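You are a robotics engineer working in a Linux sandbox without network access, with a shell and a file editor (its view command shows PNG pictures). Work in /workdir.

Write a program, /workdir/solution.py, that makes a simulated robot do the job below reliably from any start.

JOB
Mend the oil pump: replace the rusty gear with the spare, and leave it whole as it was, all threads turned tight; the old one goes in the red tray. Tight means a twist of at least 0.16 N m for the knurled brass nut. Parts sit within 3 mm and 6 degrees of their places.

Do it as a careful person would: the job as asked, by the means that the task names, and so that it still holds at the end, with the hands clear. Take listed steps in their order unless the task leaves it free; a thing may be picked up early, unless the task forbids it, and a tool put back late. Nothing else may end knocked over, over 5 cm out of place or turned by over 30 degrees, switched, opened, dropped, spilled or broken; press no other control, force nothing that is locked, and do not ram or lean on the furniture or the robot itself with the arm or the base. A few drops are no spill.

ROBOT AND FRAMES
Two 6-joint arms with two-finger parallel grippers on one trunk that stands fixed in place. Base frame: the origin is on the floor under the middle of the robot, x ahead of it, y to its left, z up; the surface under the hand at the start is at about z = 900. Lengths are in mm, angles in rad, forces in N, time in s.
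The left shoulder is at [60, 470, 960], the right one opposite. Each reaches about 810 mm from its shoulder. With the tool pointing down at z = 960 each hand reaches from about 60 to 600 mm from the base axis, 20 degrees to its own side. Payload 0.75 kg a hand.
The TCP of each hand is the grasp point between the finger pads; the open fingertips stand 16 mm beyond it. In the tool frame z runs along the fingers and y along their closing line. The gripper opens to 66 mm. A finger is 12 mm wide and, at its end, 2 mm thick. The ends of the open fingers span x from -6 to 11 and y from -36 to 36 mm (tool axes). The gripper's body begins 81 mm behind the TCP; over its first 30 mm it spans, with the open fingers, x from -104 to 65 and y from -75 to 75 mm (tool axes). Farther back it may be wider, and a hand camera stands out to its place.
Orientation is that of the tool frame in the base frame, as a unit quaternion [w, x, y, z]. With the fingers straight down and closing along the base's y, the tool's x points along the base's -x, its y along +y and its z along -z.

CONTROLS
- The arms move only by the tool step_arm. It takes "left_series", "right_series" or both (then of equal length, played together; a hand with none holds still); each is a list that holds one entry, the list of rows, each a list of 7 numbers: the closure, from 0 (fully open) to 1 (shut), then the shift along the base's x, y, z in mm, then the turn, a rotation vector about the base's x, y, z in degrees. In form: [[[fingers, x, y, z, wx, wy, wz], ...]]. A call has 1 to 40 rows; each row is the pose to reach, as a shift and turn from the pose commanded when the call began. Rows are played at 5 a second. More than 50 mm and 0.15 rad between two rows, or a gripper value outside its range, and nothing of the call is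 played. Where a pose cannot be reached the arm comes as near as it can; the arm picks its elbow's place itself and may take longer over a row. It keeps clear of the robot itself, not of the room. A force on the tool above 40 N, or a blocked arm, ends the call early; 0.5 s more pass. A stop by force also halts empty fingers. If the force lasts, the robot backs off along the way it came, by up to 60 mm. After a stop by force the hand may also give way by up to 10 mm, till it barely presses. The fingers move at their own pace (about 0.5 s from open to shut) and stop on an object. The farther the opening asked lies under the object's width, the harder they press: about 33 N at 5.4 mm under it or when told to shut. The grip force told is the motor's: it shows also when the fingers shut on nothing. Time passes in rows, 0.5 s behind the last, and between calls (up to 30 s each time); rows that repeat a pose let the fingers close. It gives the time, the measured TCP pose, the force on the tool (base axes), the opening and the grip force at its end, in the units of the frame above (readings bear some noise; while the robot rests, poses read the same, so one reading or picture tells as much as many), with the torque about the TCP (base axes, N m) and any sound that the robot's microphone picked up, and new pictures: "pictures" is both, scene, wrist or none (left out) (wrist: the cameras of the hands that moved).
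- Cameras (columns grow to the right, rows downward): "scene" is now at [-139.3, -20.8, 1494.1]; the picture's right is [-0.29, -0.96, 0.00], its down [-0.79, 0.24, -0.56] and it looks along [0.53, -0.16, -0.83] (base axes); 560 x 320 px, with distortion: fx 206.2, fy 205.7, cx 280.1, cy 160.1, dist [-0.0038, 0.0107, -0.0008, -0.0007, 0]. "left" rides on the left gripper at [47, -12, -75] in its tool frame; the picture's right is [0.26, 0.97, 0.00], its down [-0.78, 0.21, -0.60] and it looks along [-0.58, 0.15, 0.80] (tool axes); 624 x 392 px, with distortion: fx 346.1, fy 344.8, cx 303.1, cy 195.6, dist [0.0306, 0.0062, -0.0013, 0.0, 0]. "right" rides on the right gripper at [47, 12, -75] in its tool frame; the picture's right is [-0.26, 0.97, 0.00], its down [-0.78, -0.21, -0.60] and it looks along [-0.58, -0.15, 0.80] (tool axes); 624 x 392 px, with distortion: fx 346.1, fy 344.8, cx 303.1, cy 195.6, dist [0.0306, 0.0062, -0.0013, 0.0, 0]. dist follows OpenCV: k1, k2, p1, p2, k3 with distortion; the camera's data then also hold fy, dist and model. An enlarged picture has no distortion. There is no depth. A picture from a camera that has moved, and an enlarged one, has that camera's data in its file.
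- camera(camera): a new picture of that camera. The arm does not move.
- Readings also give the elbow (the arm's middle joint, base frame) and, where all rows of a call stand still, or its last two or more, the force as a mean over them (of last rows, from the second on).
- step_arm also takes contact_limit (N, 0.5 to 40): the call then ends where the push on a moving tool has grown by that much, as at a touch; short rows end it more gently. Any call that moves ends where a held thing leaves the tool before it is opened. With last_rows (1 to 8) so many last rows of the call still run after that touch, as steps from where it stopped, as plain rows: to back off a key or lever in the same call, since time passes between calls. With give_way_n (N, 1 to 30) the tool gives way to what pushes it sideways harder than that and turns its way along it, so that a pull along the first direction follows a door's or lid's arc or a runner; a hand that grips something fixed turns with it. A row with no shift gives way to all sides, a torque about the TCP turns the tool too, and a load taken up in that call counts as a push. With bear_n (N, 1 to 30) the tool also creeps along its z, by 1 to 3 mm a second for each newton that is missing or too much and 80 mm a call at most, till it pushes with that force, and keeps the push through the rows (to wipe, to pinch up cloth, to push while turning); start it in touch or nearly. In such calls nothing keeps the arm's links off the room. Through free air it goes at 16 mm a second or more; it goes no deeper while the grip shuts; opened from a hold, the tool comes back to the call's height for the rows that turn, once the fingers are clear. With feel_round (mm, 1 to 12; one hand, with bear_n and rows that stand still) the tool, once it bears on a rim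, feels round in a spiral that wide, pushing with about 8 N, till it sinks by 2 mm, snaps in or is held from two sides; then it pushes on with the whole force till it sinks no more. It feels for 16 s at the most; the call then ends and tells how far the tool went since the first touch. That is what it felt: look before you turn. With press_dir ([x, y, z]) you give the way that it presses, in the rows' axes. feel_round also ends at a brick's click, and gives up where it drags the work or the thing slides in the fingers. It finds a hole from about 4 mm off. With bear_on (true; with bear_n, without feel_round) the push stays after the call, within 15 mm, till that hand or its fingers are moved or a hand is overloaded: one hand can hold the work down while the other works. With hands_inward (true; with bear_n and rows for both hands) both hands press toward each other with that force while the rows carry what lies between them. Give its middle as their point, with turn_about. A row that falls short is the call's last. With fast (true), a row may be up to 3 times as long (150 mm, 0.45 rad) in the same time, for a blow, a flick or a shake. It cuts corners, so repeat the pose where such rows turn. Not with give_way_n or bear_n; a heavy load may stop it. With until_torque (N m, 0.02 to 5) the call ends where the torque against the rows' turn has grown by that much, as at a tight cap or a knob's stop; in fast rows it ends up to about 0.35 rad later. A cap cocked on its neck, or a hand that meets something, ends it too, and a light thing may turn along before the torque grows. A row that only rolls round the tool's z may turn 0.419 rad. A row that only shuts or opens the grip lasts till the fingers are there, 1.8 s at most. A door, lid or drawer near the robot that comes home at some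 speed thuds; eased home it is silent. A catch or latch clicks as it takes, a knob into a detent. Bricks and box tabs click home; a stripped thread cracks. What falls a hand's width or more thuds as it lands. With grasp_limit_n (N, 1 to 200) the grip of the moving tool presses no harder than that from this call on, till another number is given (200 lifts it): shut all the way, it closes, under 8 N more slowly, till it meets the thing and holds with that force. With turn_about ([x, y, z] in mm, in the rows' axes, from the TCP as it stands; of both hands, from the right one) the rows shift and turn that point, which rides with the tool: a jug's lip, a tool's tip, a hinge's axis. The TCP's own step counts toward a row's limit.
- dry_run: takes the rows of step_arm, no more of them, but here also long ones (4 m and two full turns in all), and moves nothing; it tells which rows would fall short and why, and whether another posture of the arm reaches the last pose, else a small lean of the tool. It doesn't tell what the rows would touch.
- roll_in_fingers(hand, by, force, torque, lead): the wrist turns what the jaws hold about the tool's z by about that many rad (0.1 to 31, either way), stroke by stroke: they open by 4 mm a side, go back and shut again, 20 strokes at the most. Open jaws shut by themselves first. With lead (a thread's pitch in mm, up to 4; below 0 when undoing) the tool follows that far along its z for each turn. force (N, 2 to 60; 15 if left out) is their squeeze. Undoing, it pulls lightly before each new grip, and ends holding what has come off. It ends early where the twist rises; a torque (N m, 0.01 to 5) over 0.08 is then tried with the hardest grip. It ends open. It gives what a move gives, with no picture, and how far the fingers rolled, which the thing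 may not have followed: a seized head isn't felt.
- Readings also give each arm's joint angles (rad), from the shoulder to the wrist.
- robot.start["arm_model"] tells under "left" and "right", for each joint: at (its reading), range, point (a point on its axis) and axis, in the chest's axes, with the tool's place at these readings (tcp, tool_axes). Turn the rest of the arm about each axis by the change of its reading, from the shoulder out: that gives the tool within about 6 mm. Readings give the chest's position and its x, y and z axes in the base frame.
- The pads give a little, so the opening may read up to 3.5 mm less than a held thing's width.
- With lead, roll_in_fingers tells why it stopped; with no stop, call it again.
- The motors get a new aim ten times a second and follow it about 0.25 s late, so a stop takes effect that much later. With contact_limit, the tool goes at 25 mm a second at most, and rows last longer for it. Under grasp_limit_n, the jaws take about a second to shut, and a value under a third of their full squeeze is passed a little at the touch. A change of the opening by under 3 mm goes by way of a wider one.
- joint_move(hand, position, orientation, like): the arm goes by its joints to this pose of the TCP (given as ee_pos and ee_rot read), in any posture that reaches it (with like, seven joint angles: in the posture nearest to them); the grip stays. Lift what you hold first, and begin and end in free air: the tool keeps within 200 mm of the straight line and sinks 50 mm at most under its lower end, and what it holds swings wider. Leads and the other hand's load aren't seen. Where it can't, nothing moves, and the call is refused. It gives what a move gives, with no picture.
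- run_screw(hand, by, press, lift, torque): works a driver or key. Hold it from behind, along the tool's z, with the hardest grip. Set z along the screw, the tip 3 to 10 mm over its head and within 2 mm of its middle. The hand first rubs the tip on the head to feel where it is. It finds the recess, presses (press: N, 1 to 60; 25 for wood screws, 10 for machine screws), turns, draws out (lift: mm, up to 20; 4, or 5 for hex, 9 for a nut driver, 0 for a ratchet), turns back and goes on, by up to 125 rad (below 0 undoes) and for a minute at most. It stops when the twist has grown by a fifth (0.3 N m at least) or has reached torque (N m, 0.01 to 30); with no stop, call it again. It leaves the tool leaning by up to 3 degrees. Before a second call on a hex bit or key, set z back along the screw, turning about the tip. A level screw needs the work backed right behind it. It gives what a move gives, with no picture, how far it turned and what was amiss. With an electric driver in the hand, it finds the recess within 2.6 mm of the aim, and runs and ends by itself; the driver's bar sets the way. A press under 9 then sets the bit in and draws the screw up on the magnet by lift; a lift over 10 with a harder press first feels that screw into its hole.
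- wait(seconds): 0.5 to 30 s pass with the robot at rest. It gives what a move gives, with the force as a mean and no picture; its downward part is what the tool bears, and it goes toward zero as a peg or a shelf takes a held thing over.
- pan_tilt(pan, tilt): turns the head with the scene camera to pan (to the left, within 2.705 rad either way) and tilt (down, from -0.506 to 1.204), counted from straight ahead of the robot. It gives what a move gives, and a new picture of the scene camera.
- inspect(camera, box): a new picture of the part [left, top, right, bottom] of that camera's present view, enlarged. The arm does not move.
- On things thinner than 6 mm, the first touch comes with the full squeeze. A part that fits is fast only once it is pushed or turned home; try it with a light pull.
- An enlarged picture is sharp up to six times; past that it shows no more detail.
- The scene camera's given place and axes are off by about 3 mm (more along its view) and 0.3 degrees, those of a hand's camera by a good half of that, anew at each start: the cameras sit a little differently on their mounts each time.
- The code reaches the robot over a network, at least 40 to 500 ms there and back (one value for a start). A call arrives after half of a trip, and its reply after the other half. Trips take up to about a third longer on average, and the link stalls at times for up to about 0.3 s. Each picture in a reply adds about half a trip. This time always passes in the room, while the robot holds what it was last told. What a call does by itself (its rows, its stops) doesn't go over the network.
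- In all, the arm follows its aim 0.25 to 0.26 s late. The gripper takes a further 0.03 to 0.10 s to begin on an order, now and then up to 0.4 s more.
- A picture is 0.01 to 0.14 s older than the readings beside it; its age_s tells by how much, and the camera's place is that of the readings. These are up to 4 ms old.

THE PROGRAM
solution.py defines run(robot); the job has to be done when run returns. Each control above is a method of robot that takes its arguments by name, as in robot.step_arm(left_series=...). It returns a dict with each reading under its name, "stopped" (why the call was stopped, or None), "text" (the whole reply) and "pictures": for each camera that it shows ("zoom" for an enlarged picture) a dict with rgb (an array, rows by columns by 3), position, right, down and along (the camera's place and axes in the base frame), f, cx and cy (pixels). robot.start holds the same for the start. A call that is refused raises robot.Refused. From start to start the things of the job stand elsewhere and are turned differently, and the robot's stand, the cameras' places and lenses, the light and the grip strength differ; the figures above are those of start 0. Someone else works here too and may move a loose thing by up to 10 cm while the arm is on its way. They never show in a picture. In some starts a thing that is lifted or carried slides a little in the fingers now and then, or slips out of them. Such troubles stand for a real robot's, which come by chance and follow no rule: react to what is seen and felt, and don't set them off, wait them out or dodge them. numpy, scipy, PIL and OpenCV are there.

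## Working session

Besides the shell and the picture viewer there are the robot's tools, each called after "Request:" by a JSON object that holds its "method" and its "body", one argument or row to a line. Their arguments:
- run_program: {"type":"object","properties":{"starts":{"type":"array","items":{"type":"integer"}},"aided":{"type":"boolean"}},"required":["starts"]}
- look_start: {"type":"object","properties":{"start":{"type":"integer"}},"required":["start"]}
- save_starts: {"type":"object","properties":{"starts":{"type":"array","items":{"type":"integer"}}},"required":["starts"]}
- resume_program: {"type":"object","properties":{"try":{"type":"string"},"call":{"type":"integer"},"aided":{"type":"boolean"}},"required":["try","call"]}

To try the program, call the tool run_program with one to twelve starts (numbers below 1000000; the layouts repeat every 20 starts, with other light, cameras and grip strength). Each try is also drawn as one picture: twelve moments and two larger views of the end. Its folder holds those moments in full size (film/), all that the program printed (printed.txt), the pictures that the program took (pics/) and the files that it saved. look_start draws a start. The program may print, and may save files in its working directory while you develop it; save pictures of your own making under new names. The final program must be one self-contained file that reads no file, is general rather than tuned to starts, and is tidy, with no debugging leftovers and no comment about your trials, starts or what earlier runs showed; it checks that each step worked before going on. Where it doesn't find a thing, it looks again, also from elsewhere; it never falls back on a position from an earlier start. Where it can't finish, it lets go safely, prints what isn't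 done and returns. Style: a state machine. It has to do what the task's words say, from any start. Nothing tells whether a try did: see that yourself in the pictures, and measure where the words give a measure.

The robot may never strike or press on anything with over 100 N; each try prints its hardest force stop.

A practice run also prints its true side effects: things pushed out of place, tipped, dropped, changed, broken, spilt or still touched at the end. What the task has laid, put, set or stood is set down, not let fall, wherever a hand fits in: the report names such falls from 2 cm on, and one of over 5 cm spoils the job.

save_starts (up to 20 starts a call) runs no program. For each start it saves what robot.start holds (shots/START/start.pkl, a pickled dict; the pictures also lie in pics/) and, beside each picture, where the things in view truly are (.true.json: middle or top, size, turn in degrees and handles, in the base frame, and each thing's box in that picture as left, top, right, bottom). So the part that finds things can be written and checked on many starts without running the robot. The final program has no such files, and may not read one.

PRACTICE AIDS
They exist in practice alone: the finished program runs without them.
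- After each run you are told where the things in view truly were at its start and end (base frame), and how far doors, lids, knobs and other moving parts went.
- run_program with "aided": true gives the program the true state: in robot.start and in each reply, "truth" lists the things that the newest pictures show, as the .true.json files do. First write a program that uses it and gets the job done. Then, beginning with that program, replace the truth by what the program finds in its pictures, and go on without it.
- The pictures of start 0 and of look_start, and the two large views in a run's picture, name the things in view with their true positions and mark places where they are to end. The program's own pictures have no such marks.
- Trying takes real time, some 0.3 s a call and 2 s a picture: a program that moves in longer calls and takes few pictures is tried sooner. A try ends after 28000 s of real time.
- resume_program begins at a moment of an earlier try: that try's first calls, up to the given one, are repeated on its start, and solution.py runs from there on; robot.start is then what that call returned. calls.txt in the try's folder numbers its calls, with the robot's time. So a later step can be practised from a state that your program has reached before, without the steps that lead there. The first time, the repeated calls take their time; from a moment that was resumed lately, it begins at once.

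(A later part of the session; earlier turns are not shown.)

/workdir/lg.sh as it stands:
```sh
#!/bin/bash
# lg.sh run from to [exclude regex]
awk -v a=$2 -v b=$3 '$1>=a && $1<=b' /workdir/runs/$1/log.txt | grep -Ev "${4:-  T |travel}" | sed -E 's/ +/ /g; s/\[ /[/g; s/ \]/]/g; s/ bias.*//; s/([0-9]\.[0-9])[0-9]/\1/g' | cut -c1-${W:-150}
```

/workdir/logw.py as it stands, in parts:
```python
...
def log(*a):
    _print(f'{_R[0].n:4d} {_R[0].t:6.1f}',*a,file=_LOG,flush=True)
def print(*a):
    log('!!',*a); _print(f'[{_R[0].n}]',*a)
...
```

View /workdir/runs/015_start6/film.png

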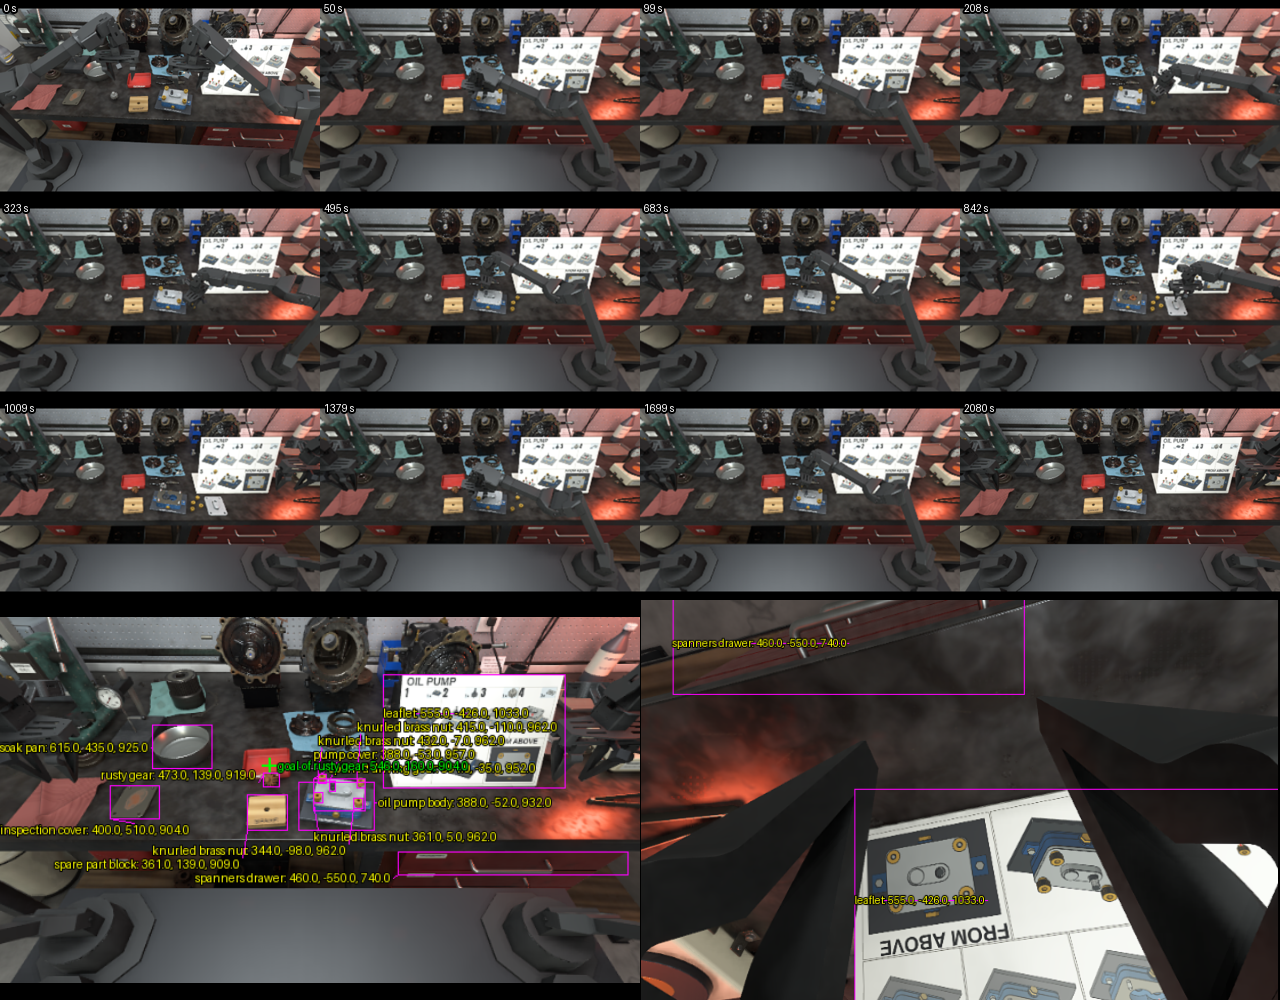

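```bash
cd /workdir && W=200 ./lg.sh 015_start6 505 534 "settle|probe"; echo; W=170 ./lg.sh 015_start5 573 597 "probe"
```

```text
 509 874.8 T splined:392,-35,952,y-100,t0 spare:405,281,924,y151,t0 cover:365,-302,911,y179,t0 nut:376,-182,909,y150,t0 nut:356,-220,909,y111,t0 nut:415,-212,909,y170,t0 nut:335,-171,909,y-170,t0 rust
 509 874.8 sight rusty gear 129 0.5 [-0.3 -1.1 -0.0 0.8 -0.6 -0.0]
 509 874.8 took [-0.0 -0.1 -0.6 -0.0 0.0 -0.] thing [-0.4 -1.5 -0.9 0.0 -0.0 0.2]
 509 874.8 right travel to [260. -470. 1140.] room 21 of 1
 511 881.6 left travel to [340. 120. 1012.] room 22 of 1
 513 885.2 T splined:392,-35,952,y-100,t0 spare:405,281,924,y151,t0 cover:365,-302,911,y179,t0 nut:376,-182,909,y150,t0 nut:356,-220,909,y111,t0 nut:415,-212,909,y170,t0 nut:335,-171,909,y-170,t0 rust
 513 885.2 sight rusty gear 131 0.5 [4.4 3.5 -0.7 1.1 0.1 -2.8]
 513 885.2 took [0.3 -0.6 0.6 -0.6 0.1 0.2] thing [4.6 1.7 -0.0 0.0 -0.0 -2.5]
 513 885.2 left picks rusty gear lean 8 roll -0.2 effort 20
 516 888.2 T splined:392,-35,952,y-100,t0 spare:405,281,924,y151,t0 cover:365,-302,911,y179,t0 nut:376,-182,909,y150,t0 nut:356,-220,909,y111,t0 nut:415,-212,909,y170,t0 nut:335,-171,909,y-170,t0 rust
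 516 888.2 sight rusty gear 134 0.5 [0.4 0.2 0.4 0.5 -0.1 0.1]
 516 888.2 took [0.1 -0.2 -0.3 -0.2 0.1 0.1] thing [0.5 -0.5 0.0 0.0 -0.0 0.3]
 519 892.5 T splined:392,-35,952,y-100,t0 spare:405,281,924,y151,t0 cover:365,-302,911,y179,t0 nut:376,-182,909,y150,t0 nut:356,-220,909,y111,t0 nut:415,-212,909,y170,t0 nut:335,-171,909,y-170,t0 rust
 519 892.5 watch rusty gear 67 0.4 slid 70 0.4 [-0.3 0.0 -0.0 -0.1 -0.5 -0.0]
 520 895.3 left travel to [493. 194. 1030.] room 20 of 1
 521 897.9 >> stopped in row 8 (left hand): the held thing left the tool; the commanded pose is now the measured one
 521 897.9 !! SCRAP_GEAR: the left arm stopped: stopped in row 8 (left hand): the held thing left the tool; the commanded pose is now the measured one
 523 899.7 !! the rusty gear slipped out of the fingers
 524 900.7 == FIND rusty gear cpu 31
 525 901.5 left travel to [260. 470. 1140.] room 23 of 1
 528 906.1 identify rusty gear at [470. 148. 924.]: 93 0.6 [466.7 140.8 919.5] 126
 528 906.1 == SCRAP_GEAR rusty gear cpu 33
 528 906.1 !! SCRAP_GEAR: no hand can take the rusty gear as it needs to be
 530 911.6 == SCRAP_GEAR rusty gear cpu 34
 530 911.6 !! SCRAP_GEAR: no hand can take the rusty gear as it needs to be
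 532 915.0 == SCRAP_GEAR rusty gear cpu 35
 532 915.0 !! SCRAP_GEAR: no hand can take the rusty gear as it needs to be
 534 917.4 == FIT_GEAR spare cpu 36
 534 917.4 right travel to [364. -77. 1021.] room 20 of 1

 573 1049.8 T splined:339,-10,952,y-104,t0 spare:471,51,924,y-155,t0 cover:331,-313,911,y-90,t0 nut:319,-160,909,y127,t0 nut:301,-212,909,y144,t0 nut:340,-200,909,y157,t0
 573 1049.8 sight rusty gear 145 0.6 [-1.1 0.3 -0.9 -0.0 0.5 -0.1]
 573 1049.8 took [0.1 -0.0 0.1 -0.0 -0.0 -0.0] thing [-0.7 0.3 -0.6 -0.0 0.0 -0.0]
 573 1049.8 == FIT_GEAR spare cpu 31
 573 1049.8 left travel to [260. 470. 1140.] room 22 of 1
 574 1054.3 right travel to [319. -56. 1021.] room 21 of 1
 576 1058.5 T splined:339,-10,952,y-104,t0 spare:471,51,924,y-155,t0 cover:331,-313,911,y-90,t0 nut:319,-160,909,y127,t0 nut:301,-212,909,y144,t0 nut:340,-200,909,y157,t0
 576 1058.5 anchor 271 0.5 saw [0.1 0.5 0.2 -0.1 -0.0 -0.1] took [0.1 0.2 0.1 0.0 -0.0 -0.0]
 576 1058.5 driver 54 0.9 [0.0 0.0 0.0 0. 0.0 29.8]
 576 1058.5 right travel to [260. -470. 1140.] room 21 of 1
 578 1064.1 left travel to [461. 58. 994.] room 21 of 1
 580 1068.5 T splined:339,-10,952,y-104,t0 spare:471,51,924,y-155,t0 cover:331,-313,911,y-90,t0 nut:319,-160,909,y127,t0 nut:301,-212,909,y144,t0 nut:340,-200,909,y157,t0
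 580 1068.5 sight spare 163 0.7 [0.3 0.1 1.0 -0.7 -0.4 -0.0]
 580 1068.5 took [-0.1 0.2 -0.7 0.1 0.0 -0.] thing [-0.0 0.8 0.0 -0.1 -0.0 0.0]
 580 1068.5 left picks spare lean 16 roll 0.1 effort 36
 583 1071.4 T splined:339,-10,952,y-104,t0 spare:471,51,924,y-155,t0 cover:331,-313,911,y-90,t0 nut:319,-160,909,y127,t0 nut:301,-212,909,y144,t0 nut:340,-200,909,y157,t0
 583 1071.4 sight spare 184 0.7 [0.5 -0.3 0.2 -0.5 -0.6 -0.1]
 583 1071.4 took [-0.1 0.1 -0.1 0.0 0.0 0.] thing [0.1 0.0 -0. -0.1 -0.1 -0.1]
 584 1075.0 settle [-0.0 0.6 2.4] [-0.1 -0.2 0.1]
 585 1077.7 settle [0.5 -2.6 4.0] [-0.6 -0.5 0.0]
 586 1080.4 settle [0.3 -0.1 -1.1] [0.1 0.1 -0.0]
 588 1081.5 T splined:339,-10,952,y-104,t0 spare:471,51,924,y-155,t0 cover:331,-313,911,y-90,t0 nut:319,-160,909,y127,t0 nut:301,-212,909,y144,t0 nut:340,-200,909,y157,t0
 588 1081.5 watch spare 133 0.7 slid 132 0.7 [-0.4 0.0 0.3 -0.1 -0.9 -0.0]
 589 1084.2 left travel to [332. -45. 999.] room 21 of 5
 591 1089.1 T splined:339,-10,952,y-104,t0 spare:329,-47,965,y151,t2 cover:331,-313,911,y-90,t0 nut:319,-160,909,y127,t0 nut:301,-212,909,y144,t0 nut:340,-200,909,y157,t0
 591 1089.1 watch spare 113 0.6 slid 115 0.6 [-0.1 0. 0.0 -0.0 -0.1 0.0]
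 591 1089.1 anchor 131 0.4 FAILS
 591 1089.1 !! FIT_GEAR: the pump does not show past the load
 594 1094.0 == FIT_GEAR spare cpu 34
 594 1094.0 left travel to [332. -45. 999.] room 21 of 5
 596 1096.2 T splined:339,-10,952,y-104,t0 spare:329,-45,964,y151,t2 cover:331,-313,911,y-90,t0 nut:319,-160,909,y127,t0 nut:301,-212,909,y144,t0 nut:340,-200,909,y157,t0
 596 1096.2 watch spare 112 0.6 slid 114 0.6 [-0.0 0.0 0.0 -0.0 -0.0 0.0]
 596 1096.2 anchor 130 0.4 FAILS
 596 1096.2 !! FIT_GEAR: the pump does not show past the load
```

```bash
cd /workdir && W=200 ./lg.sh 015_start1 12 120 "settle"; 
```

```text
 12 20.9 T splined:467,-100,952,y-102,t0 spare:434,172,922,y-100,t40 cover:463,-118,957,y-102,t0 nut:439,-60,962,y-102,t0 nut:509,-74,962,y-102,t0 nut:417,-161,962,y-102,t0 nut:488,-176,962,y-102,t0
 12 20.9 anchor 407 0.7 saw [-9.1 0.2 -0.6 2.0 0.4 -1.7] took [-8.8 0.4 -0.3 1.9 0.6 -1.7]
 12 20.9 == UNDO_NUT nut 1 cpu 8
 12 20.9 right sweep lean 12 range 2.2
 13 24.9 right travel to [424. -59. 1019.] room 20 of 1
 15 27.6 T splined:467,-100,952,y-102,t0 spare:434,172,922,y-100,t40 cover:463,-118,957,y-102,t0 nut:439,-60,962,y-102,t0 nut:509,-74,962,y-102,t0 nut:417,-161,962,y-102,t0 nut:488,-176,962,y-102,t0
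 15 27.6 anchor 285 0.6 saw [-1.4 -1.2 -1.4 -0.0 -0.1 -0.3] took [-1.2 -1.0 -1.3 -0.0 0.0 -0.3]
 15 27.6 gauge nut 1 63 0.8 [0.3 0.1 -0.3 -0.1 0.3 -0.5]
 17 29.5 T splined:467,-100,952,y-102,t0 spare:434,172,922,y-100,t40 cover:463,-118,957,y-102,t0 nut:439,-60,962,y-102,t0 nut:509,-74,962,y-102,t0 nut:417,-161,962,y-102,t0 nut:488,-176,962,y-102,t0
 17 29.5 anchor 361 0.7 saw [-0.2 -0.0 0.2 0.1 -0.2 0.1] took [-0.1 0.0 0.1 0.0 -0.1 0.0]
 21 37.3 regrip [0.6 -0.7 0.6] rise 0.0
 23 41.6 undo [-0.3 0.6 0.1] [-12.9 -12.2 0.6] [0.1 -0.2 -0.0] 20.9
 25 46.7 regrip [-0.0 1.0 -2.4] rise 0.5
 27 51.0 undo [-0.0 0.2 -2.5] [-13.2 -12.3 -0.5] [0.0 -0.1 -0.0] 20.8
 29 56.2 regrip [-1.0 1.2 -2.5] rise 0.9
 31 60.7 undo [0.4 -0.7 -2.1] [-13.3 -11. 0.7] [0.2 -0.2 -0.0] 20.2
 33 65.8 regrip [-0.7 1.5 -2.3] rise 1.4
 35 70.0 undo [0.2 -0.3 -2.7] [-13.1 -11.3 0.1] [0.0 -0.0 -0.0] 20.9
 37 75.1 regrip [-0.7 1.4 -2.4] rise 1.8
 39 79.5 undo [0.5 -0.8 -2.4] [-5.6 -3.5 0.7] [0.0 -0.1 -0.1] 20.8
 41 84.7 regrip [-0.1 0.9 -2.7] rise 2.3
 45 94.4 undo [0.1 0.3 0.3] [-12.8 -12.1 -2.5] [0.1 -0.3 -0.1] 20.0
 47 99.5 regrip [0.3 0.8 -3.5] rise 2.7
 50 106.6 undo [-0.1 0.1 0.0] [-11.8 -10.9 -2.5] [0.1 -0.2 -0.0] 21.0
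 52 111.9 regrip [-0.5 1.4 -4.5] rise 3.2
 56 121.6 undo [0.0 -0.1 -1.6] [-12.7 -12. -1.2] [0.1 -0.2 -0.0] 20.7
 58 126.7 regrip [-0.5 1.8 -5.1] rise 3.6
 61 133.8 undo [-0.0 -0.0 -2.0] [-12.7 -12. -1.6] [0.1 -0.2 -0.1] 20.3
 63 139.0 regrip [-0.9 1.1 -5.1] rise 4.1
 66 146.1 undo [0.0 -0.1 0.7] [-13.5 -11.9 -4.2] [0.1 -0.2 -0.0] 20.9
 68 151.2 regrip [-0.1 1.4 -5.2] rise 4.5
 71 158.2 undo [0.3 -0.2 -0.6] [-12.9 -11.3 -2.4] [0.1 -0.1 -0.0] 20.5
 73 162.5 regrip [-0.8 1.4 -5.2] rise 5.0
 76 169.5 undo [0.1 0.2 -0.3] [-13.2 -12. -2.] [0.1 -0.2 -0.0] 20.2
 78 174.8 regrip [-1.1 2.0 -5.2] rise 5.4
 81 181.8 undo [0.1 0.0 0.5] [-13.7 -12.2 -3.1] [0.1 -0.2 -0.0] 20.8
 83 186.9 regrip [-0.7 2.0 -4.9] rise 5.9
 86 193.9 undo [0.1 0.2 -1.6] [-13.8 -11.9 -1.5] [0.1 -0.1 -0.1] 20.3
 88 199.1 regrip [-0.2 2.0 -4.9] rise 6.4
 91 206.1 undo [0.1 0.2 -2.3] [-12. -10.6 -1.1] [-0.0 -0.0 -0.1] 20.1
 93 211.4 regrip [-0.3 2.2 -5.1] rise 6.8
 96 218.5 undo [0.5 -0.7 -1.7] [-12.5 -10. -1.5] [0.1 -0.2 -0.0] 20.5
 98 223.6 regrip [-0.2 2.2 -4.8] rise 7.3
 101 230.6 undo [-0.9 1.9 -3.5] [-13.5 -13.6 -5.5] [0.1 -0.2 -0.0] 20.5
 103 235.7 regrip [-1.7 2.6 -5.6] rise 7.7
 107 244.3 !! UNDO_NUT: the fingers shut to 0 mm on the nut 1
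 110 249.0 == UNDO_NUT nut 1 cpu 12
 110 249.0 right sweep lean 12 range 2.2
 111 252.2 right travel to [424. -59. 1026.] room 20 of 1
 113 253.7 T splined:467,-100,952,y-102,t0 spare:434,172,922,y-100,t40 cover:463,-118,957,y-102,t0 nut:373,-70,910,y130,t90 nut:509,-74,962,y-102,t0 nut:417,-161,962,y-102,t0 nut:488,-176,962,y-102,t0
 113 253.7 anchor 310 0.7 saw [0.3 0.1 -0.2 -0.1 -0.0 -0.2] took [0.2 -0.1 -0.0 -0.0 -0.0 -0.1]
 113 253.7 gauge nut 1 3 0.0 [-0.0 -0.0 17.9 0.0 0.0 0.1]
 113 253.7 !! UNDO_NUT: the nut 1 does not show on the pump
 115 257.2 == FIND nut 1 cpu 14
 115 257.2 right travel to [409. -87. 1043.] room 20 of 1
 117 260.2 T splined:467,-100,952,y-102,t0 spare:434,172,922,y-100,t40 cover:463,-118,957,y-102,t0 nut:373,-70,910,y130,t90 nut:509,-74,962,y-102,t0 nut:417,-161,962,y-102,t0 nut:488,-176,962,y-102,t0
 117 260.2 anchor 327 0.7 saw [-0.1 0.0 1.2 0.3 0.0 0.1] took [-0.2 0.3 0.9 0.2 -0.0 0.0]
 117 260.2 gauge nut 1 6 0.1 [-0.0 0.0 18.0 -0.0 -0.0 0.0]
 117 260.2 right travel to [260. -470. 1140.] room 20 of 1
 120 266.1 identify nut 1 at [368. -70. 909.]: 42 0.7 [362.5 -71.6 912.5] 87
 120 266.1 == UNDO_NUT nut 2 cpu 15
 120 266.1 right sweep lean 0 range 3.4
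```

```bash
cd /workdir && W=170 ./lg.sh 015_start3 409 460 "  T |travel"; echo; W=250 ./lg.sh 015_start4 389 400 "probe"
```

```text
 409 679.9 anchor 212 0.5 saw [0.1 0.1 0.4 -0.1 0.1 0.0] took [-0. -0. 0.1 -0. 0.0 0.0]
 409 679.9 gauge spare 151 0.7 [-0.2 0.1 0.6 -0.1 0.0 14.6]
 409 679.9 == FIT_COVER cover cpu 33
 412 684.6 sight cover 174 0.7 [0.6 0.2 0.8 0.1 -0.0 0.0]
 412 684.6 took [-0.2 -0. -0.4 -0.0 0.0 0.0] thing [0.4 0.1 0.2 0.0 0.0 0.0]
 412 684.6 right picks cover lean 0 roll -0.3 effort 3
 415 687.3 sight cover 184 0.7 [-0.3 0.3 0.1 0.1 0.0 -0.0]
 415 687.3 took [-0.0 -0.0 -0.1 -0.0 -0.0 0.0] thing [-0.4 0.2 -0.0 0.0 0.0 -0.0]
 416 690.7 settle [-0.6 0.5 -0.6] [0.0 0.2 0.1]
 418 691.7 watch cover 161 0.7 slid 161 0.7 [-0.2 -0.7 -0.3 0.2 0.1 0.1]
 421 698.7 watch cover 150 0.6 slid 150 0.6 [0.0 0.0 -0.0 0.0 -0.1 0.1]
 421 698.7 line_up [-0.3 -0.9 -7.4 -0.3 0.5 0.1]
 422 701.8 settle [-0.9 0.4 5.1] [0.2 0.0 0.0]
 423 704.4 settle [-0.1 -0.8 0.3] [0.0 0.0 0.0]
 424 707.0 settle [-0.8 1.2 3.0] [0.2 -0.1 0.1]
 425 709.7 settle [0.7 0.3 0.6] [0.2 0.0 -0.0]
 426 709.7 watch cover 149 0.6 slid 151 0.6 [0.0 0.0 0.0 0.0 -0.0 0.0]
 426 709.7 line_up [0.7 0.3 0.6 0.2 0.0 0.0]
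 427 712.8 settle [-0.9 0.6 -1.0] [-0.0 0.0 0.]
 428 715.4 settle [0.3 -1.0 -1.2] [-0.1 0.0 0.0]
 429 718.0 settle [0.5 0.6 0.2] [0.1 -0.1 -0.2]
 430 720.6 settle [-0.1 0.0 -0.4] [-0.0 0.0 0.0]
 431 720.6 watch cover 151 0.6 slid 152 0.6 [-0. -0. 0.0 0.0 -0.0 0.0]
 431 720.6 line_up [-0.1 0.0 -0.4 -0.0 0.0 0.1]
 432 721.9 probe 1016.6 gone 1.8 lag 1.0 push 1.4 [0.1 0.0]
 433 722.7 probe 1012.4 gone 4.2 lag -0.7 push 1.2 [0.3 0.7]
 434 723.5 probe 1010.2 gone 2.2 lag -0.5 push 1.1 [0.3 0.7]
 435 724.4 probe 1006.8 gone 3.4 lag -1.5 push 0.9 [0.1 0.4]
 436 725.2 probe 1006.4 gone 0.4 lag 0.5 push 0.5 [-0.1 0.8]
 437 726.0 probe 1003.6 gone 2.8 lag 0.1 push 0.9 [0.2 1.0]
 438 726.8 probe 1001.3 gone 2.3 lag 0.2 push 1.0 [0.2 0.7]
 439 727.6 probe 998.5 gone 2.8 lag -0.1 push 0.9 [-0.0 1.0]
 440 728.4 probe 996.6 gone 1.9 lag 0.4 push 1.8 [0.0 1.2]
 441 729.3 probe 994.1 gone 2.5 lag 0.3 push 0.7 [0.5 1.1]
 442 730.1 probe 992.4 gone 1.7 lag 1.0 push 1.3 [0.3 1.1]
 443 730.9 probe 991.0 gone 1.4 lag 2.0 push 1.0 [0.3 1.0]
 444 731.7 probe 989.1 gone 1.9 lag 2.5 push 1.7 [0.0 0.6]
 445 732.6 probe 986.3 gone 2.8 lag 2.1 push 1.5 [0.3 0.8]
 446 733.4 probe 984.6 gone 1.7 lag 2.9 push 1.1 [0.2 0.7]
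 447 734.2 probe 981.5 gone 3.1 lag 2.2 push 1.3 [0.6 0.9]
 448 735.0 probe 979.8 gone 1.7 lag 2.9 push -0.1 [0.3 0.8]
 449 735.9 probe 977.3 gone 2.5 lag 2.8 push 2.5 [0.5 1.]
 450 736.7 probe 974.5 gone 2.8 lag 2.4 push 2.6 [0.7 1.1]
 451 737.5 probe 972.3 gone 2.2 lag 2.6 push 3.7 [0.4 1.2]
 452 738.3 probe 972.0 gone 0.3 lag 4.8 push 3.3 [0.3 1.1]
 453 739.1 probe 971.9 gone 0.1 lag 7.1 push 11.8 [-0.1 0.7]
 453 739.1 insert rests at -0.2
 458 744.3 anchor 69 0.6 FAILS
 458 744.3 !! FIT_COVER: the pump does not show where it was
 460 746.6 == FIT_NUT nut 1 cpu 35

 389 778.5 T splined:369,-112,952,y-89,t0 spare:370,-147,941,y-164,t0 cover:384,-387,911,y-180,t0 nut:393,-265,909,y176,t0 nut:374,-305,909,y176,t0 nut:432,-256,909,y-139,t0 nut:343,-264,909,y179,t0 rusty:540,230,928,y-30,t0
 389 778.5 anchor 258 0.6 saw [-0.0 -0.4 0.0 0.0 0.1 0.0] took [-0.0 -0.0 0.0 -0. 0.0 -0.]
 389 778.5 gauge spare 134 0.7 [0.0 0.2 0.3 0.0 0.0 14.9]
 389 778.5 == FIT_COVER cover cpu 32
 390 781.7 right travel to [385. -391. 971.] room 20 of 1
 392 784.5 T splined:369,-112,952,y-89,t0 spare:370,-147,941,y-164,t0 cover:348,-475,911,y180,t0 nut:393,-265,909,y176,t0 nut:374,-305,909,y176,t0 nut:432,-256,909,y-139,t0 nut:343,-264,909,y179,t0 rusty:540,230,928,y-30,t0
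 392 784.5 sight cover 20 0.0 [9.5 16.7 5.9 -0.2 0.1 0.7]
 392 784.5 identify cover at [379. -391. 911.]: 27 0.1 [370.0 -399.5 912.8] 1
 392 784.5 identify cover at [362. -458. 911.]: 88 0.4 [353.9 -478.2 911.5] 0
 392 784.5 identify cover at [508. -385. 911.]: 0 0.0 
 392 784.5 !! FIT_COVER: the cover is not where it was
 395 792.3 == FIND cover cpu 34
 395 792.3 right travel to [260. -470. 1140.] room 21 of 1
 398 796.1 identify cover at [335. -468. 911.]: 269 0.8 [342.3 -479.3 911.1] 0
 398 796.1 == FIT_COVER cover cpu 35
 399 799.2 right travel to [348. -479. 971.] room 21 of 1
```

```bash
cd /workdir && python mont.py v/m.jpg 2 runs/015_start5/v_0591_anchor.jpg runs/015_start5/v_0576_anchor.jpg $(ls runs/015_start3/v_0458*anchor.jpg) $(ls runs/015_start6/v_0519*.jpg) && cat mont.py
```

```text
import sys,cv2,numpy as np
out=sys.argv[1]; n=int(sys.argv[2]); ims=[cv2.imread(f) for f in sys.argv[3:]]
H=max(i.shape[0] for i in ims); W=max(i.shape[1] for i in ims)
ims=[cv2.copyMakeBorder(i,0,H-i.shape[0],0,W-i.shape[1],cv2.BORDER_CONSTANT) for i in ims]
for i,f in zip(ims,sys.argv[3:]): cv2.putText(i,f.split('/')[-1][:-4],(2,12),0,0.45,(0,255,0),1)
while len(ims)%n: ims.append(ims[0]*0)
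cv2.imwrite(out,np.vstack([np.hstack(ims[i:i+n]) for i in range(0,len(ims),n)]))
```

View /workdir/v/m.jpg

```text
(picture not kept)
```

```bash
cd /workdir && cat rp.py mock.py; grep -h "T spl" runs/015_start6/log.txt | tail -3 | cut -c1-330; ls runs/015_start6/pics | wc -l; ls runs/015_start6/pics | sed -n '1,5p'; grep -n "" runs/015_start6/calls.txt | sed -n '519,530p' | cut -c1-200
```

```text
# replay helpers: job from a checkpoint, views of a run
from dev import *
import dev,io,zlib,base64
class _U(pickle.Unpickler):
    def persistent_load(s,k): return None if k in('robot','none') else getattr(dev,k)
    def find_class(s,m,n):
        return getattr(dev,n) if hasattr(dev,n) and not m.startswith(('numpy','collections','builtins')) else super().find_class(m,n)
dev.log=lambda *a:None; dev.show=lambda *a:None; dev.UNITS=UNITS=np.r_[1,1,1,[1/DEG]*3]
def job_at(run,call):
    d=f'/workdir/runs/{run}'; n=max(k for k in (int(f.split('ck_')[1][:-4]) for f in glob.glob(d+'/ck_*.b64')) if k<=call)
    b,_,_=pickle.loads(zlib.decompress(base64.b64decode(open(f'{d}/ck_{n}.b64').read()))); return _U(io.BytesIO(b)).load()
_P={}
def hand_at(run,call,ck=None):
    """a hand whose look() gives the picture of that call"""
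    if run not in _P:
        L,o=run_pics(f'/workdir/runs/{run}'); _P[run]=L,{x[0]:x for x in o}
    L,o=_P[run]; _,n,k,last,cam,f=o[call]; job=job_at(run,ck or call); h=next(h for h in job.hands if h.side==cam)
    h.note(last)
    class R:
        def camera(s,camera): return {'pictures':{camera:loadpic(f)}}
    h.robot=R(); return job,h
import sys,time,inspect
from dev import *
import builtins
TR=pickle.load(open('truth.pkl','rb')); LEAF=pickle.load(open('leaf.pkl','rb')); UNITS=np.r_[1,1,1,[1/DEG]*3]
import dev
V='-v' in sys.argv
def _log(*a):
    if V or (a and isinstance(a[0],str) and a[0].startswith('  ') and a[0][2]!=' '): builtins.print(*a)
dev.log=_log; dev.UNITS=UNITS; dev.log_state=lambda j,s,t: builtins.print('==',s.name,t.name if t else '',round(time.process_time())) if V else None
class Fake:
    Refused=KeyError
    def __init__(s,n): s.start=pickle.load(open(f'shots/{n}/start.pkl','rb')); s.n=n; s.rows=0; s.worst=(99,)
def commands(self,poses):
    for T in poses:
        q=self.chain.inverse(T,self.goal); F=self.chain.forward(q)[0]
        if np.abs(q-self.goal).max()>0.6 or np.abs(difference(F,T)[:3]).max()>1 or np.any(q<self.chain.range[:,0]) or np.any(q>self.chain.range[:,1]): builtins.print('   BAD',self.side,inspect.stack()[2].function,T[:3,3],q,self.goal,self.stretch(T))
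        self.goal=q; self.robot.rows+=1
        if inspect.stack()[2].function=='travel' and self.bench.pump.T is not None:
            c=self.clearance(gripper_bulk(T,self.width),self.bench.solids())
            if c<self.robot.worst[0]: self.robot.worst=(round(c,1),self.side,T[:3,3].round())
    return []
def play(self,c,**k):
    self.q=self.goal; self.read=self.command=self.chain.forward(self.q)[0]; self.robot.rows+=3.5
    if self.opening>0: self.width=self.opening
def pinch(self,thing,grip,squeeze=0): self.width=grip.width-1; self.opening=0; self.robot.rows+=8
def probe(self,mm,firmly=7):
    f=inspect.stack()[1].function; self.move(shifted(self.target,Z*(-12 if f=='put' else mm+12 if f=='insert' else -7))); self.robot.rows+=30; return True
def anchor(self,view,but=None): self.acquainted=True; return True
Hand.commands=commands; Hand.play=play; Hand.pinch=pinch; Hand.probe=probe; Hand.anchor=anchor; Hand.look=lambda s:None
Hand.settle=lambda s,T,*a,**k:s.move(T); Hand.gauge=lambda s,t:s.bench.found(t,t.T); Hand.sight=lambda s,t,mm:None; Hand.watch=lambda s,fresh=0:s.feel()
Hand.get_in_step=lambda s:None; dev.show=lambda *a:None; Hand.calibrate=lambda s,v:None; Hand.comes_along=lambda s:inspect.stack()[1].function=='unscrew'; Hand.twist=lambda s:.3*(inspect.stack()[1].frame.f_locals['rise']<0)
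def dp(s): s.overlook(apply(s.bench.pump.T,Z*FACE),75); return .1
Hand.driver_phase=dp
def scan(b,th):
    t=TR[b.robot.n]; n={'pump':'oil pump body','block':'spare part block'}.get(th.name,th.name)
    if n=='leaflet': b.found(th,LEAF[b.robot.n][0]); return True
    if n not in t: return False
    T=truth_pose(t[n],900)
    if t[n].get('tilt'): T=th.kind.resting(T[:3,3],turn(level(t[n]['yaw']*DEG)*40*DEG))
    b.found(th,T); return True
def chart(b):
    f=f'runs/011_start{b.robot.n}/pics/003_scene.png'
    if os.path.exists(f): b.scene=View(loadpic(f)); return chart0(b)
    b.ground=Map(View(loadpic('runs/011_start0/pics/003_scene.png')),BENCH); b.ground.tints*=0; x=b.pump.T[0,3]
    b.edge=LEAF[b.robot.n][1]
chart0=Bench.chart; Bench.scan=scan; Bench.chart=chart; Bench.face=lambda *a:None
for n in [int(a) for a in sys.argv[1:] if a!='-v']:
    print('######',n); r=Fake(n); t0=time.process_time(); Job(r).run(); print('   sim',round(r.rows/5),'cpu',round(time.process_time()-t0),'worst',r.worst)
1220 2068.3         T splined:391,-35,952,y-100,t0 spare:385,-70,941,y156,t0 cover:388,-53,957,y-99,t0 nut:361,5,962,y-146,t0 nut:432,-7,962,y132,t0 nut:344,-98,962,y138,t0 nut:415,-110,962,y-122,t0 rusty:473,139,919,y-118,t126
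1222 2070.9         T splined:391,-35,952,y-100,t0 spare:385,-70,941,y156,t0 cover:388,-53,957,y-99,t0 nut:361,5,962,y-146,t0 nut:432,-7,962,y132,t0 nut:344,-98,962,y138,t0 nut:415,-110,962,y-122,t0 rusty:473,139,919,y-118,t126
1226 2075.0         T splined:391,-35,952,y-100,t0 spare:385,-70,941,y156,t0 cover:388,-53,957,y-99,t0 nut:361,5,962,y-146,t0 nut:432,-7,962,y132,t0 nut:344,-98,962,y138,t0 nut:415,-110,962,y-122,t0 rusty:473,139,919,y-118,t126
226
000_left.json
000_left.png
000_right.json
000_right.png
000_scene.json
519:519 892.6 s camera
520:520 895.3 s step_arm
521:521 897.9 s step_arm
522:522 898.9 s step_arm
523:523 899.7 s step_arm
524:524 900.7 s step_arm
525:525 901.5 s joint_move
526:526 905.0 s step_arm
527:527 906.1 s pan_tilt
528:528 906.3 s inspect
529:529 910.4 s step_arm
530:530 911.6 s step_arm
```

```bash
cd /workdir && cat > st1.py <<'E'
import re,glob,sys,numpy as np
for key in ('anchor','gauge nut','gauge cover','gauge spare','gauge rusty','sight nut','sight cover','sight spare','sight rusty','sight red','watch nut','watch cover','watch spare','watch rusty','driver'):
    rows=[]
    for f in sorted(glob.glob(f'runs/{sys.argv[1]}_*/log.txt')):
        for l in open(f):
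            m=re.match(r'\s*(\d+)\s+\S+\s+'+key+r'\D*(?:\d )?\s*(\d+) (\d\.\d\d)',l)
            if m: rows.append((float(m[3]),int(m[2]),f.split('/')[1][9:]+':'+m[1]))
    if rows:
        a=np.array([r[:2] for r in rows])
        print(f'{key:12s} n={len(rows)} share p5/50 {np.percentile(a[:,0],[5,50]).round(2)} support p5/50 {np.percentile(a[:,1],[5,50]).round()}', 'low share',sorted(rows)[:4],'low sup',sorted(rows,key=lambda r:r[1])[:3])
E
python st1.py 015
```

```text
anchor       n=250 share p5/50 [0.54 0.7 ] support p5/50 [122. 223.] low share [(0.39, 125, '5:601'), (0.4, 128, '5:606'), (0.4, 131, '5:591'), (0.41, 130, '5:596')] low sup [(0.66, 69, '3:458'), (0.71, 73, '3:483'), (0.66, 74, '3:476')]
gauge nut    n=86 share p5/50 [0.78 0.89] support p5/50 [53. 60.] low share [(0.04, 3, '1:113'), (0.1, 6, '1:117'), (0.74, 49, '0:1039'), (0.76, 56, '1:1329')] low sup [(0.04, 3, '1:113'), (0.1, 6, '1:117'), (0.74, 49, '0:1039')]
gauge cover  n=10 share p5/50 [0.77 0.82] support p5/50 [151. 168.] low share [(0.76, 180, '0:605'), (0.79, 173, '1:680'), (0.8, 158, '0:1089'), (0.8, 162, '4:787')] low sup [(0.82, 149, '1:1331'), (0.83, 153, '3:829'), (0.8, 158, '0:1089')]
gauge spare  n=5 share p5/50 [0.71 0.79] support p5/50 [134. 136.] low share [(0.69, 134, '1:636'), (0.78, 134, '4:389'), (0.79, 136, '6:624'), (0.79, 151, '3:409')] low sup [(0.69, 134, '1:636'), (0.78, 134, '4:389'), (0.79, 136, '6:624')]
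gauge rusty  n=12 share p5/50 [0.61 0.67] support p5/50 [ 89. 128.] low share [(0.58, 90, '5:550'), (0.63, 117, '1:514'), (0.63, 130, '1:517'), (0.65, 112, '6:485')] low sup [(0.67, 87, '5:547'), (0.58, 90, '5:550'), (0.65, 112, '6:485')]
sight nut    n=66 share p5/50 [0.83 0.9 ] support p5/50 [60. 64.] low share [(0.7, 52, '1:684'), (0.71, 61, '1:687'), (0.8, 62, '1:486'), (0.83, 58, '1:710')] low sup [(0.7, 52, '1:684'), (0.83, 58, '1:710'), (0.91, 60, '0:690')]
sight cover  n=17 share p5/50 [0.54 0.75] support p5/50 [130. 181.] low share [(0.08, 20, '4:392'), (0.65, 169, '1:642'), (0.71, 158, '1:511'), (0.71, 184, '3:415')] low sup [(0.08, 20, '4:392'), (0.71, 158, '1:511'), (0.72, 161, '1:639')]
sight spare  n=29 share p5/50 [0.62 0.74] support p5/50 [137. 171.] low share [(0.06, 10, '6:540'), (0.61, 135, '6:566'), (0.63, 165, '6:572'), (0.64, 157, '1:578')] low sup [(0.06, 10, '6:540'), (0.61, 135, '6:566'), (0.7, 141, '1:575')]
sight rusty  n=24 share p5/50 [0.55 0.62] support p5/50 [ 95. 139.] low share [(0.55, 134, '6:516'), (0.55, 136, '3:321'), (0.56, 140, '0:467'), (0.57, 124, '1:541')] low sup [(0.61, 88, '0:1093'), (0.62, 94, '1:1335'), (0.62, 102, '3:833')]
sight red    n=9 share p5/50 [0.75 0.81] support p5/50 [ 62. 111.] low share [(0.74, 77, '5:557'), (0.76, 134, '4:790'), (0.78, 105, '4:336'), (0.81, 87, '1:552')] low sup [(0.82, 52, '3:328'), (0.74, 77, '5:557'), (0.81, 87, '1:552')]
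watch nut    n=119 share p5/50 [0.4 0.7] support p5/50 [10. 29.] low share [(0.04, 2, '6:440'), (0.05, 2, '6:104'), (0.08, 3, '0:63'), (0.22, 9, '0:388')] low sup [(0.05, 2, '6:104'), (0.04, 2, '6:440'), (0.08, 3, '0:63')]
watch cover  n=34 share p5/50 [0.54 0.65] support p5/50 [137. 153.] low share [(0.21, 55, '6:637'), (0.52, 133, '6:465'), (0.55, 139, '5:527'), (0.55, 140, '5:529')] low sup [(0.21, 55, '6:637'), (0.52, 133, '6:465'), (0.55, 139, '5:527')]
watch spare  n=39 share p5/50 [0.52 0.62] support p5/50 [ 79. 110.] low share [(0.47, 68, '6:553'), (0.48, 69, '6:555'), (0.53, 83, '1:614'), (0.53, 83, '1:619')] low sup [(0.47, 68, '6:553'), (0.48, 69, '6:555'), (0.6, 80, '3:394')]
watch rusty  n=36 share p5/50 [0.34 0.42] support p5/50 [64. 74.] low share [(0.32, 62, '1:551'), (0.34, 63, '5:556'), (0.34, 74, '6:497'), (0.35, 68, '1:556')] low sup [(0.32, 62, '1:551'), (0.34, 63, '5:556'), (0.46, 64, '3:302')]
driver       n=6 share p5/50 [0.76 0.84] support p5/50 [25. 28.] low share [(0.75, 26, '1:571'), (0.79, 27, '3:347'), (0.81, 25, '0:493'), (0.88, 28, '4:354')] low sup [(0.81, 25, '0:493'), (0.75, 26, '1:571'), (0.79, 27, '3:347')]
```

```bash
cd /workdir && grep -h "watch" runs/015_start*/log.txt | awk '{ $1=$1; print }' | grep -E "watch (nut . [0-9]+ 0\.[0-4]|cover [0-9]+ 0\.[0-4])" | cut -c1-130; W=160 ./lg.sh 015_start6 99 118 "  T |travel|probe"; W=160 ./lg.sh 015_start6 536 545 "  T |probe";  W=160 ./lg.sh 015_start6 633 669 "  T |probe"
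```

```text
63 142.8 watch nut 1 3 0.08 slid 28 0.87 [-0.86 -0.51 -0.46 0.67 0.68 1. ]
388 829.2 watch nut 4 9 0.22 slid 32 0.78 [ 0.65 0.09 1.12 -0.06 0.13 0.9 ]
696 1300.7 watch nut 1 21 0.47 slid 30 0.67 [-0.83 -0.16 1.73 -0.11 0.74 0.13]
860 1624.9 watch nut 2 16 0.47 slid 24 0.67 [-0.83 0.18 -0.77 -0.47 -2.87 0.21]
958 1795.0 watch nut 3 11 0.41 slid 22 0.78 [-1.74 -0.56 3.31 -0.58 -0.31 3.86]
60 117.0 watch nut 1 10 0.43 slid 16 0.75 [-0.96 0.2 0.95 -0.25 -0.41 -0.25]
62 118.1 watch nut 1 11 0.45 slid 16 0.74 [-0.94 0.19 0.93 -0.22 -0.36 0.01]
123 234.2 watch nut 2 8 0.31 slid 21 0.83 [ 0.14 0.04 1.44 0.23 -0.15 -0.24]
476 774.0 watch nut 1 10 0.45 slid 15 0.69 [ 0.33 -0.45 1.45 0.18 6.9 3.3 ]
130 289.7 watch nut 2 21 0.48 slid 40 0.88 [-1.27 0.04 1.68 0.1 0.78 0.22]
664 1294.2 watch nut 4 10 0.25 slid 32 0.79 [-1.84 0.01 1.29 -1.59 0.03 -1.48]
104 196.2 watch nut 1 2 0.05 slid 39 0.77 [ 1.15 0.06 1.23 -0.2 0. -1.29]
440 791.1 watch nut 4 2 0.04 slid 40 0.77 [ 0.47 -0.07 2.06 0.2 -0.08 0. ]
637 1070.9 watch cover 55 0.21 slid 179 0.71 [-0.22 0.15 3.83 0.07 -2.29 0.83]
 102 191.0 park nut 1 at [370. -180. 900.] tilts (0,)
 104 196.2 watch nut 1 2 0.0 slid 39 0.7 [1.1 0.0 1.2 -0.2 0. -1.2]
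 106 197.2 watch nut 1 37 0.7 slid 38 0.7 [-0.0 0.0 0.0 0. -0. -0.]
 118 207.5 sight nut 1 66 0.9 [-0.0 -0.1 0.2 0.0 0.5 0.8]
 118 207.5 took [-0.0 -0.0 -0.1 -0.0 0.0 -0.] thing [0.0 -0.2 0.0 -0. 0.0 1.0]
 118 207.5 == UNDO_NUT nut 2 cpu 10
 118 207.5 right sweep lean 0 range 5.7
 536 921.3 anchor 303 0.5 saw [0.0 0.8 0.7 -0.1 0.1 -0.0] took [-0.1 0.4 0.4 0.0 -0.0 -0.0]
 536 921.3 driver 57 0.8 [-0.0 -0.1 -0.1 0.0 -0.0 29.8]
 536 921.3 relay spare left -> right at [343.9 115.3 918.] tilts (0,)
 536 921.3 right travel to [260. -470. 1140.] room 20 of 1
 538 927.3 left travel to [402. 283. 994.] room 26 of 1
 540 929.9 sight spare 10 0.0 [-18.0 -8.8 -10.1 -0.1 -0.1 11.6]
 540 929.9 identify spare at [400. 284. 924.]: 14 0.0 [378.5 270.1 923.1] 43
 540 929.9 identify spare at [372. 240. 924.]: 55 0.7 [356.6 247.1 922.4] 33
 541 938.1 left travel to [327. 224. 981.] room 20 of 1
 543 940.4 sight spare 182 0.8 [1.2 1.1 2.4 5.5 -4.3 0.5]
 543 940.4 left picks spare lean 0 roll 0.2 effort 41
 634 1062.9 watch cover 183 0.7 slid 183 0.7 [-0.1 -0.1 0.1 0.0 0.0 0.2]
 635 1065.9 right travel to [386. -44. 1028.] room 20 of 5
 637 1070.9 watch cover 55 0.2 slid 179 0.7 [-0.2 0.1 3.8 0.0 -2.2 0.8]
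 637 1070.9 line_up [1.5 -0.8 -8.7 -2.5 0.5 0.3]
 638 1073.7 settle [-0.9 -0.5 5.9] [0.5 -0.5 -0.1]
 639 1076.3 settle [0.4 0.1 4.5] [0.3 -0.2 -0.0]
 640 1078.9 settle [0.4 -1.5 2.6] [-0.0 -0.1 -0.1]
 641 1081.5 settle [-0.5 -0.2 0.5] [0.0 0.0 -0.1]
 642 1081.5 watch cover 177 0.7 slid 176 0.7 [-0. -0.0 0.0 -0.0 -0.0 0.]
 642 1081.5 line_up [-0.5 -0.2 0.5 0.0 0.0 -0.1]
 664 1100.1 insert rests at 0.6
 667 1103.5 right travel to [361. -80. 1031.] room 20 of 1
 669 1105.4 anchor 85 0.6 saw [-0.4 0.1 -0.3 0.0 -0.1 0.0] took [-0.2 0.1 -0.2 -0. 0.0 0.0]
 669 1105.4 gauge cover 190 0.8 [-0.0 -0.5 0.0 0.1 -0.0 0.1]
 669 1105.4 cover at [-0.0 -0.5 0. -0. -0. 0.1]
 669 1105.4 == FIT_NUT nut 1 cpu 62
 669 1105.4 right sweep lean 12 range 2.2
```

```bash
cd /workdir && python - <<'E'
import cv2,numpy as np,glob
fs=['015_start6/v_0104_watch','015_start6/v_0440_watch','015_start0/v_0063_watch','015_start0/v_0388_watch','015_start6/v_0637_watch','015_start1/v_0551_watch']
ims=[cv2.imread(f'runs/{f}.jpg') for f in fs]
o=[i[0:480,300:940] for i in ims]
cv2.imwrite('v/m.jpg',np.vstack([np.hstack(o[:3]),np.hstack(o[3:])]))
E
```

```text
(no output)
```

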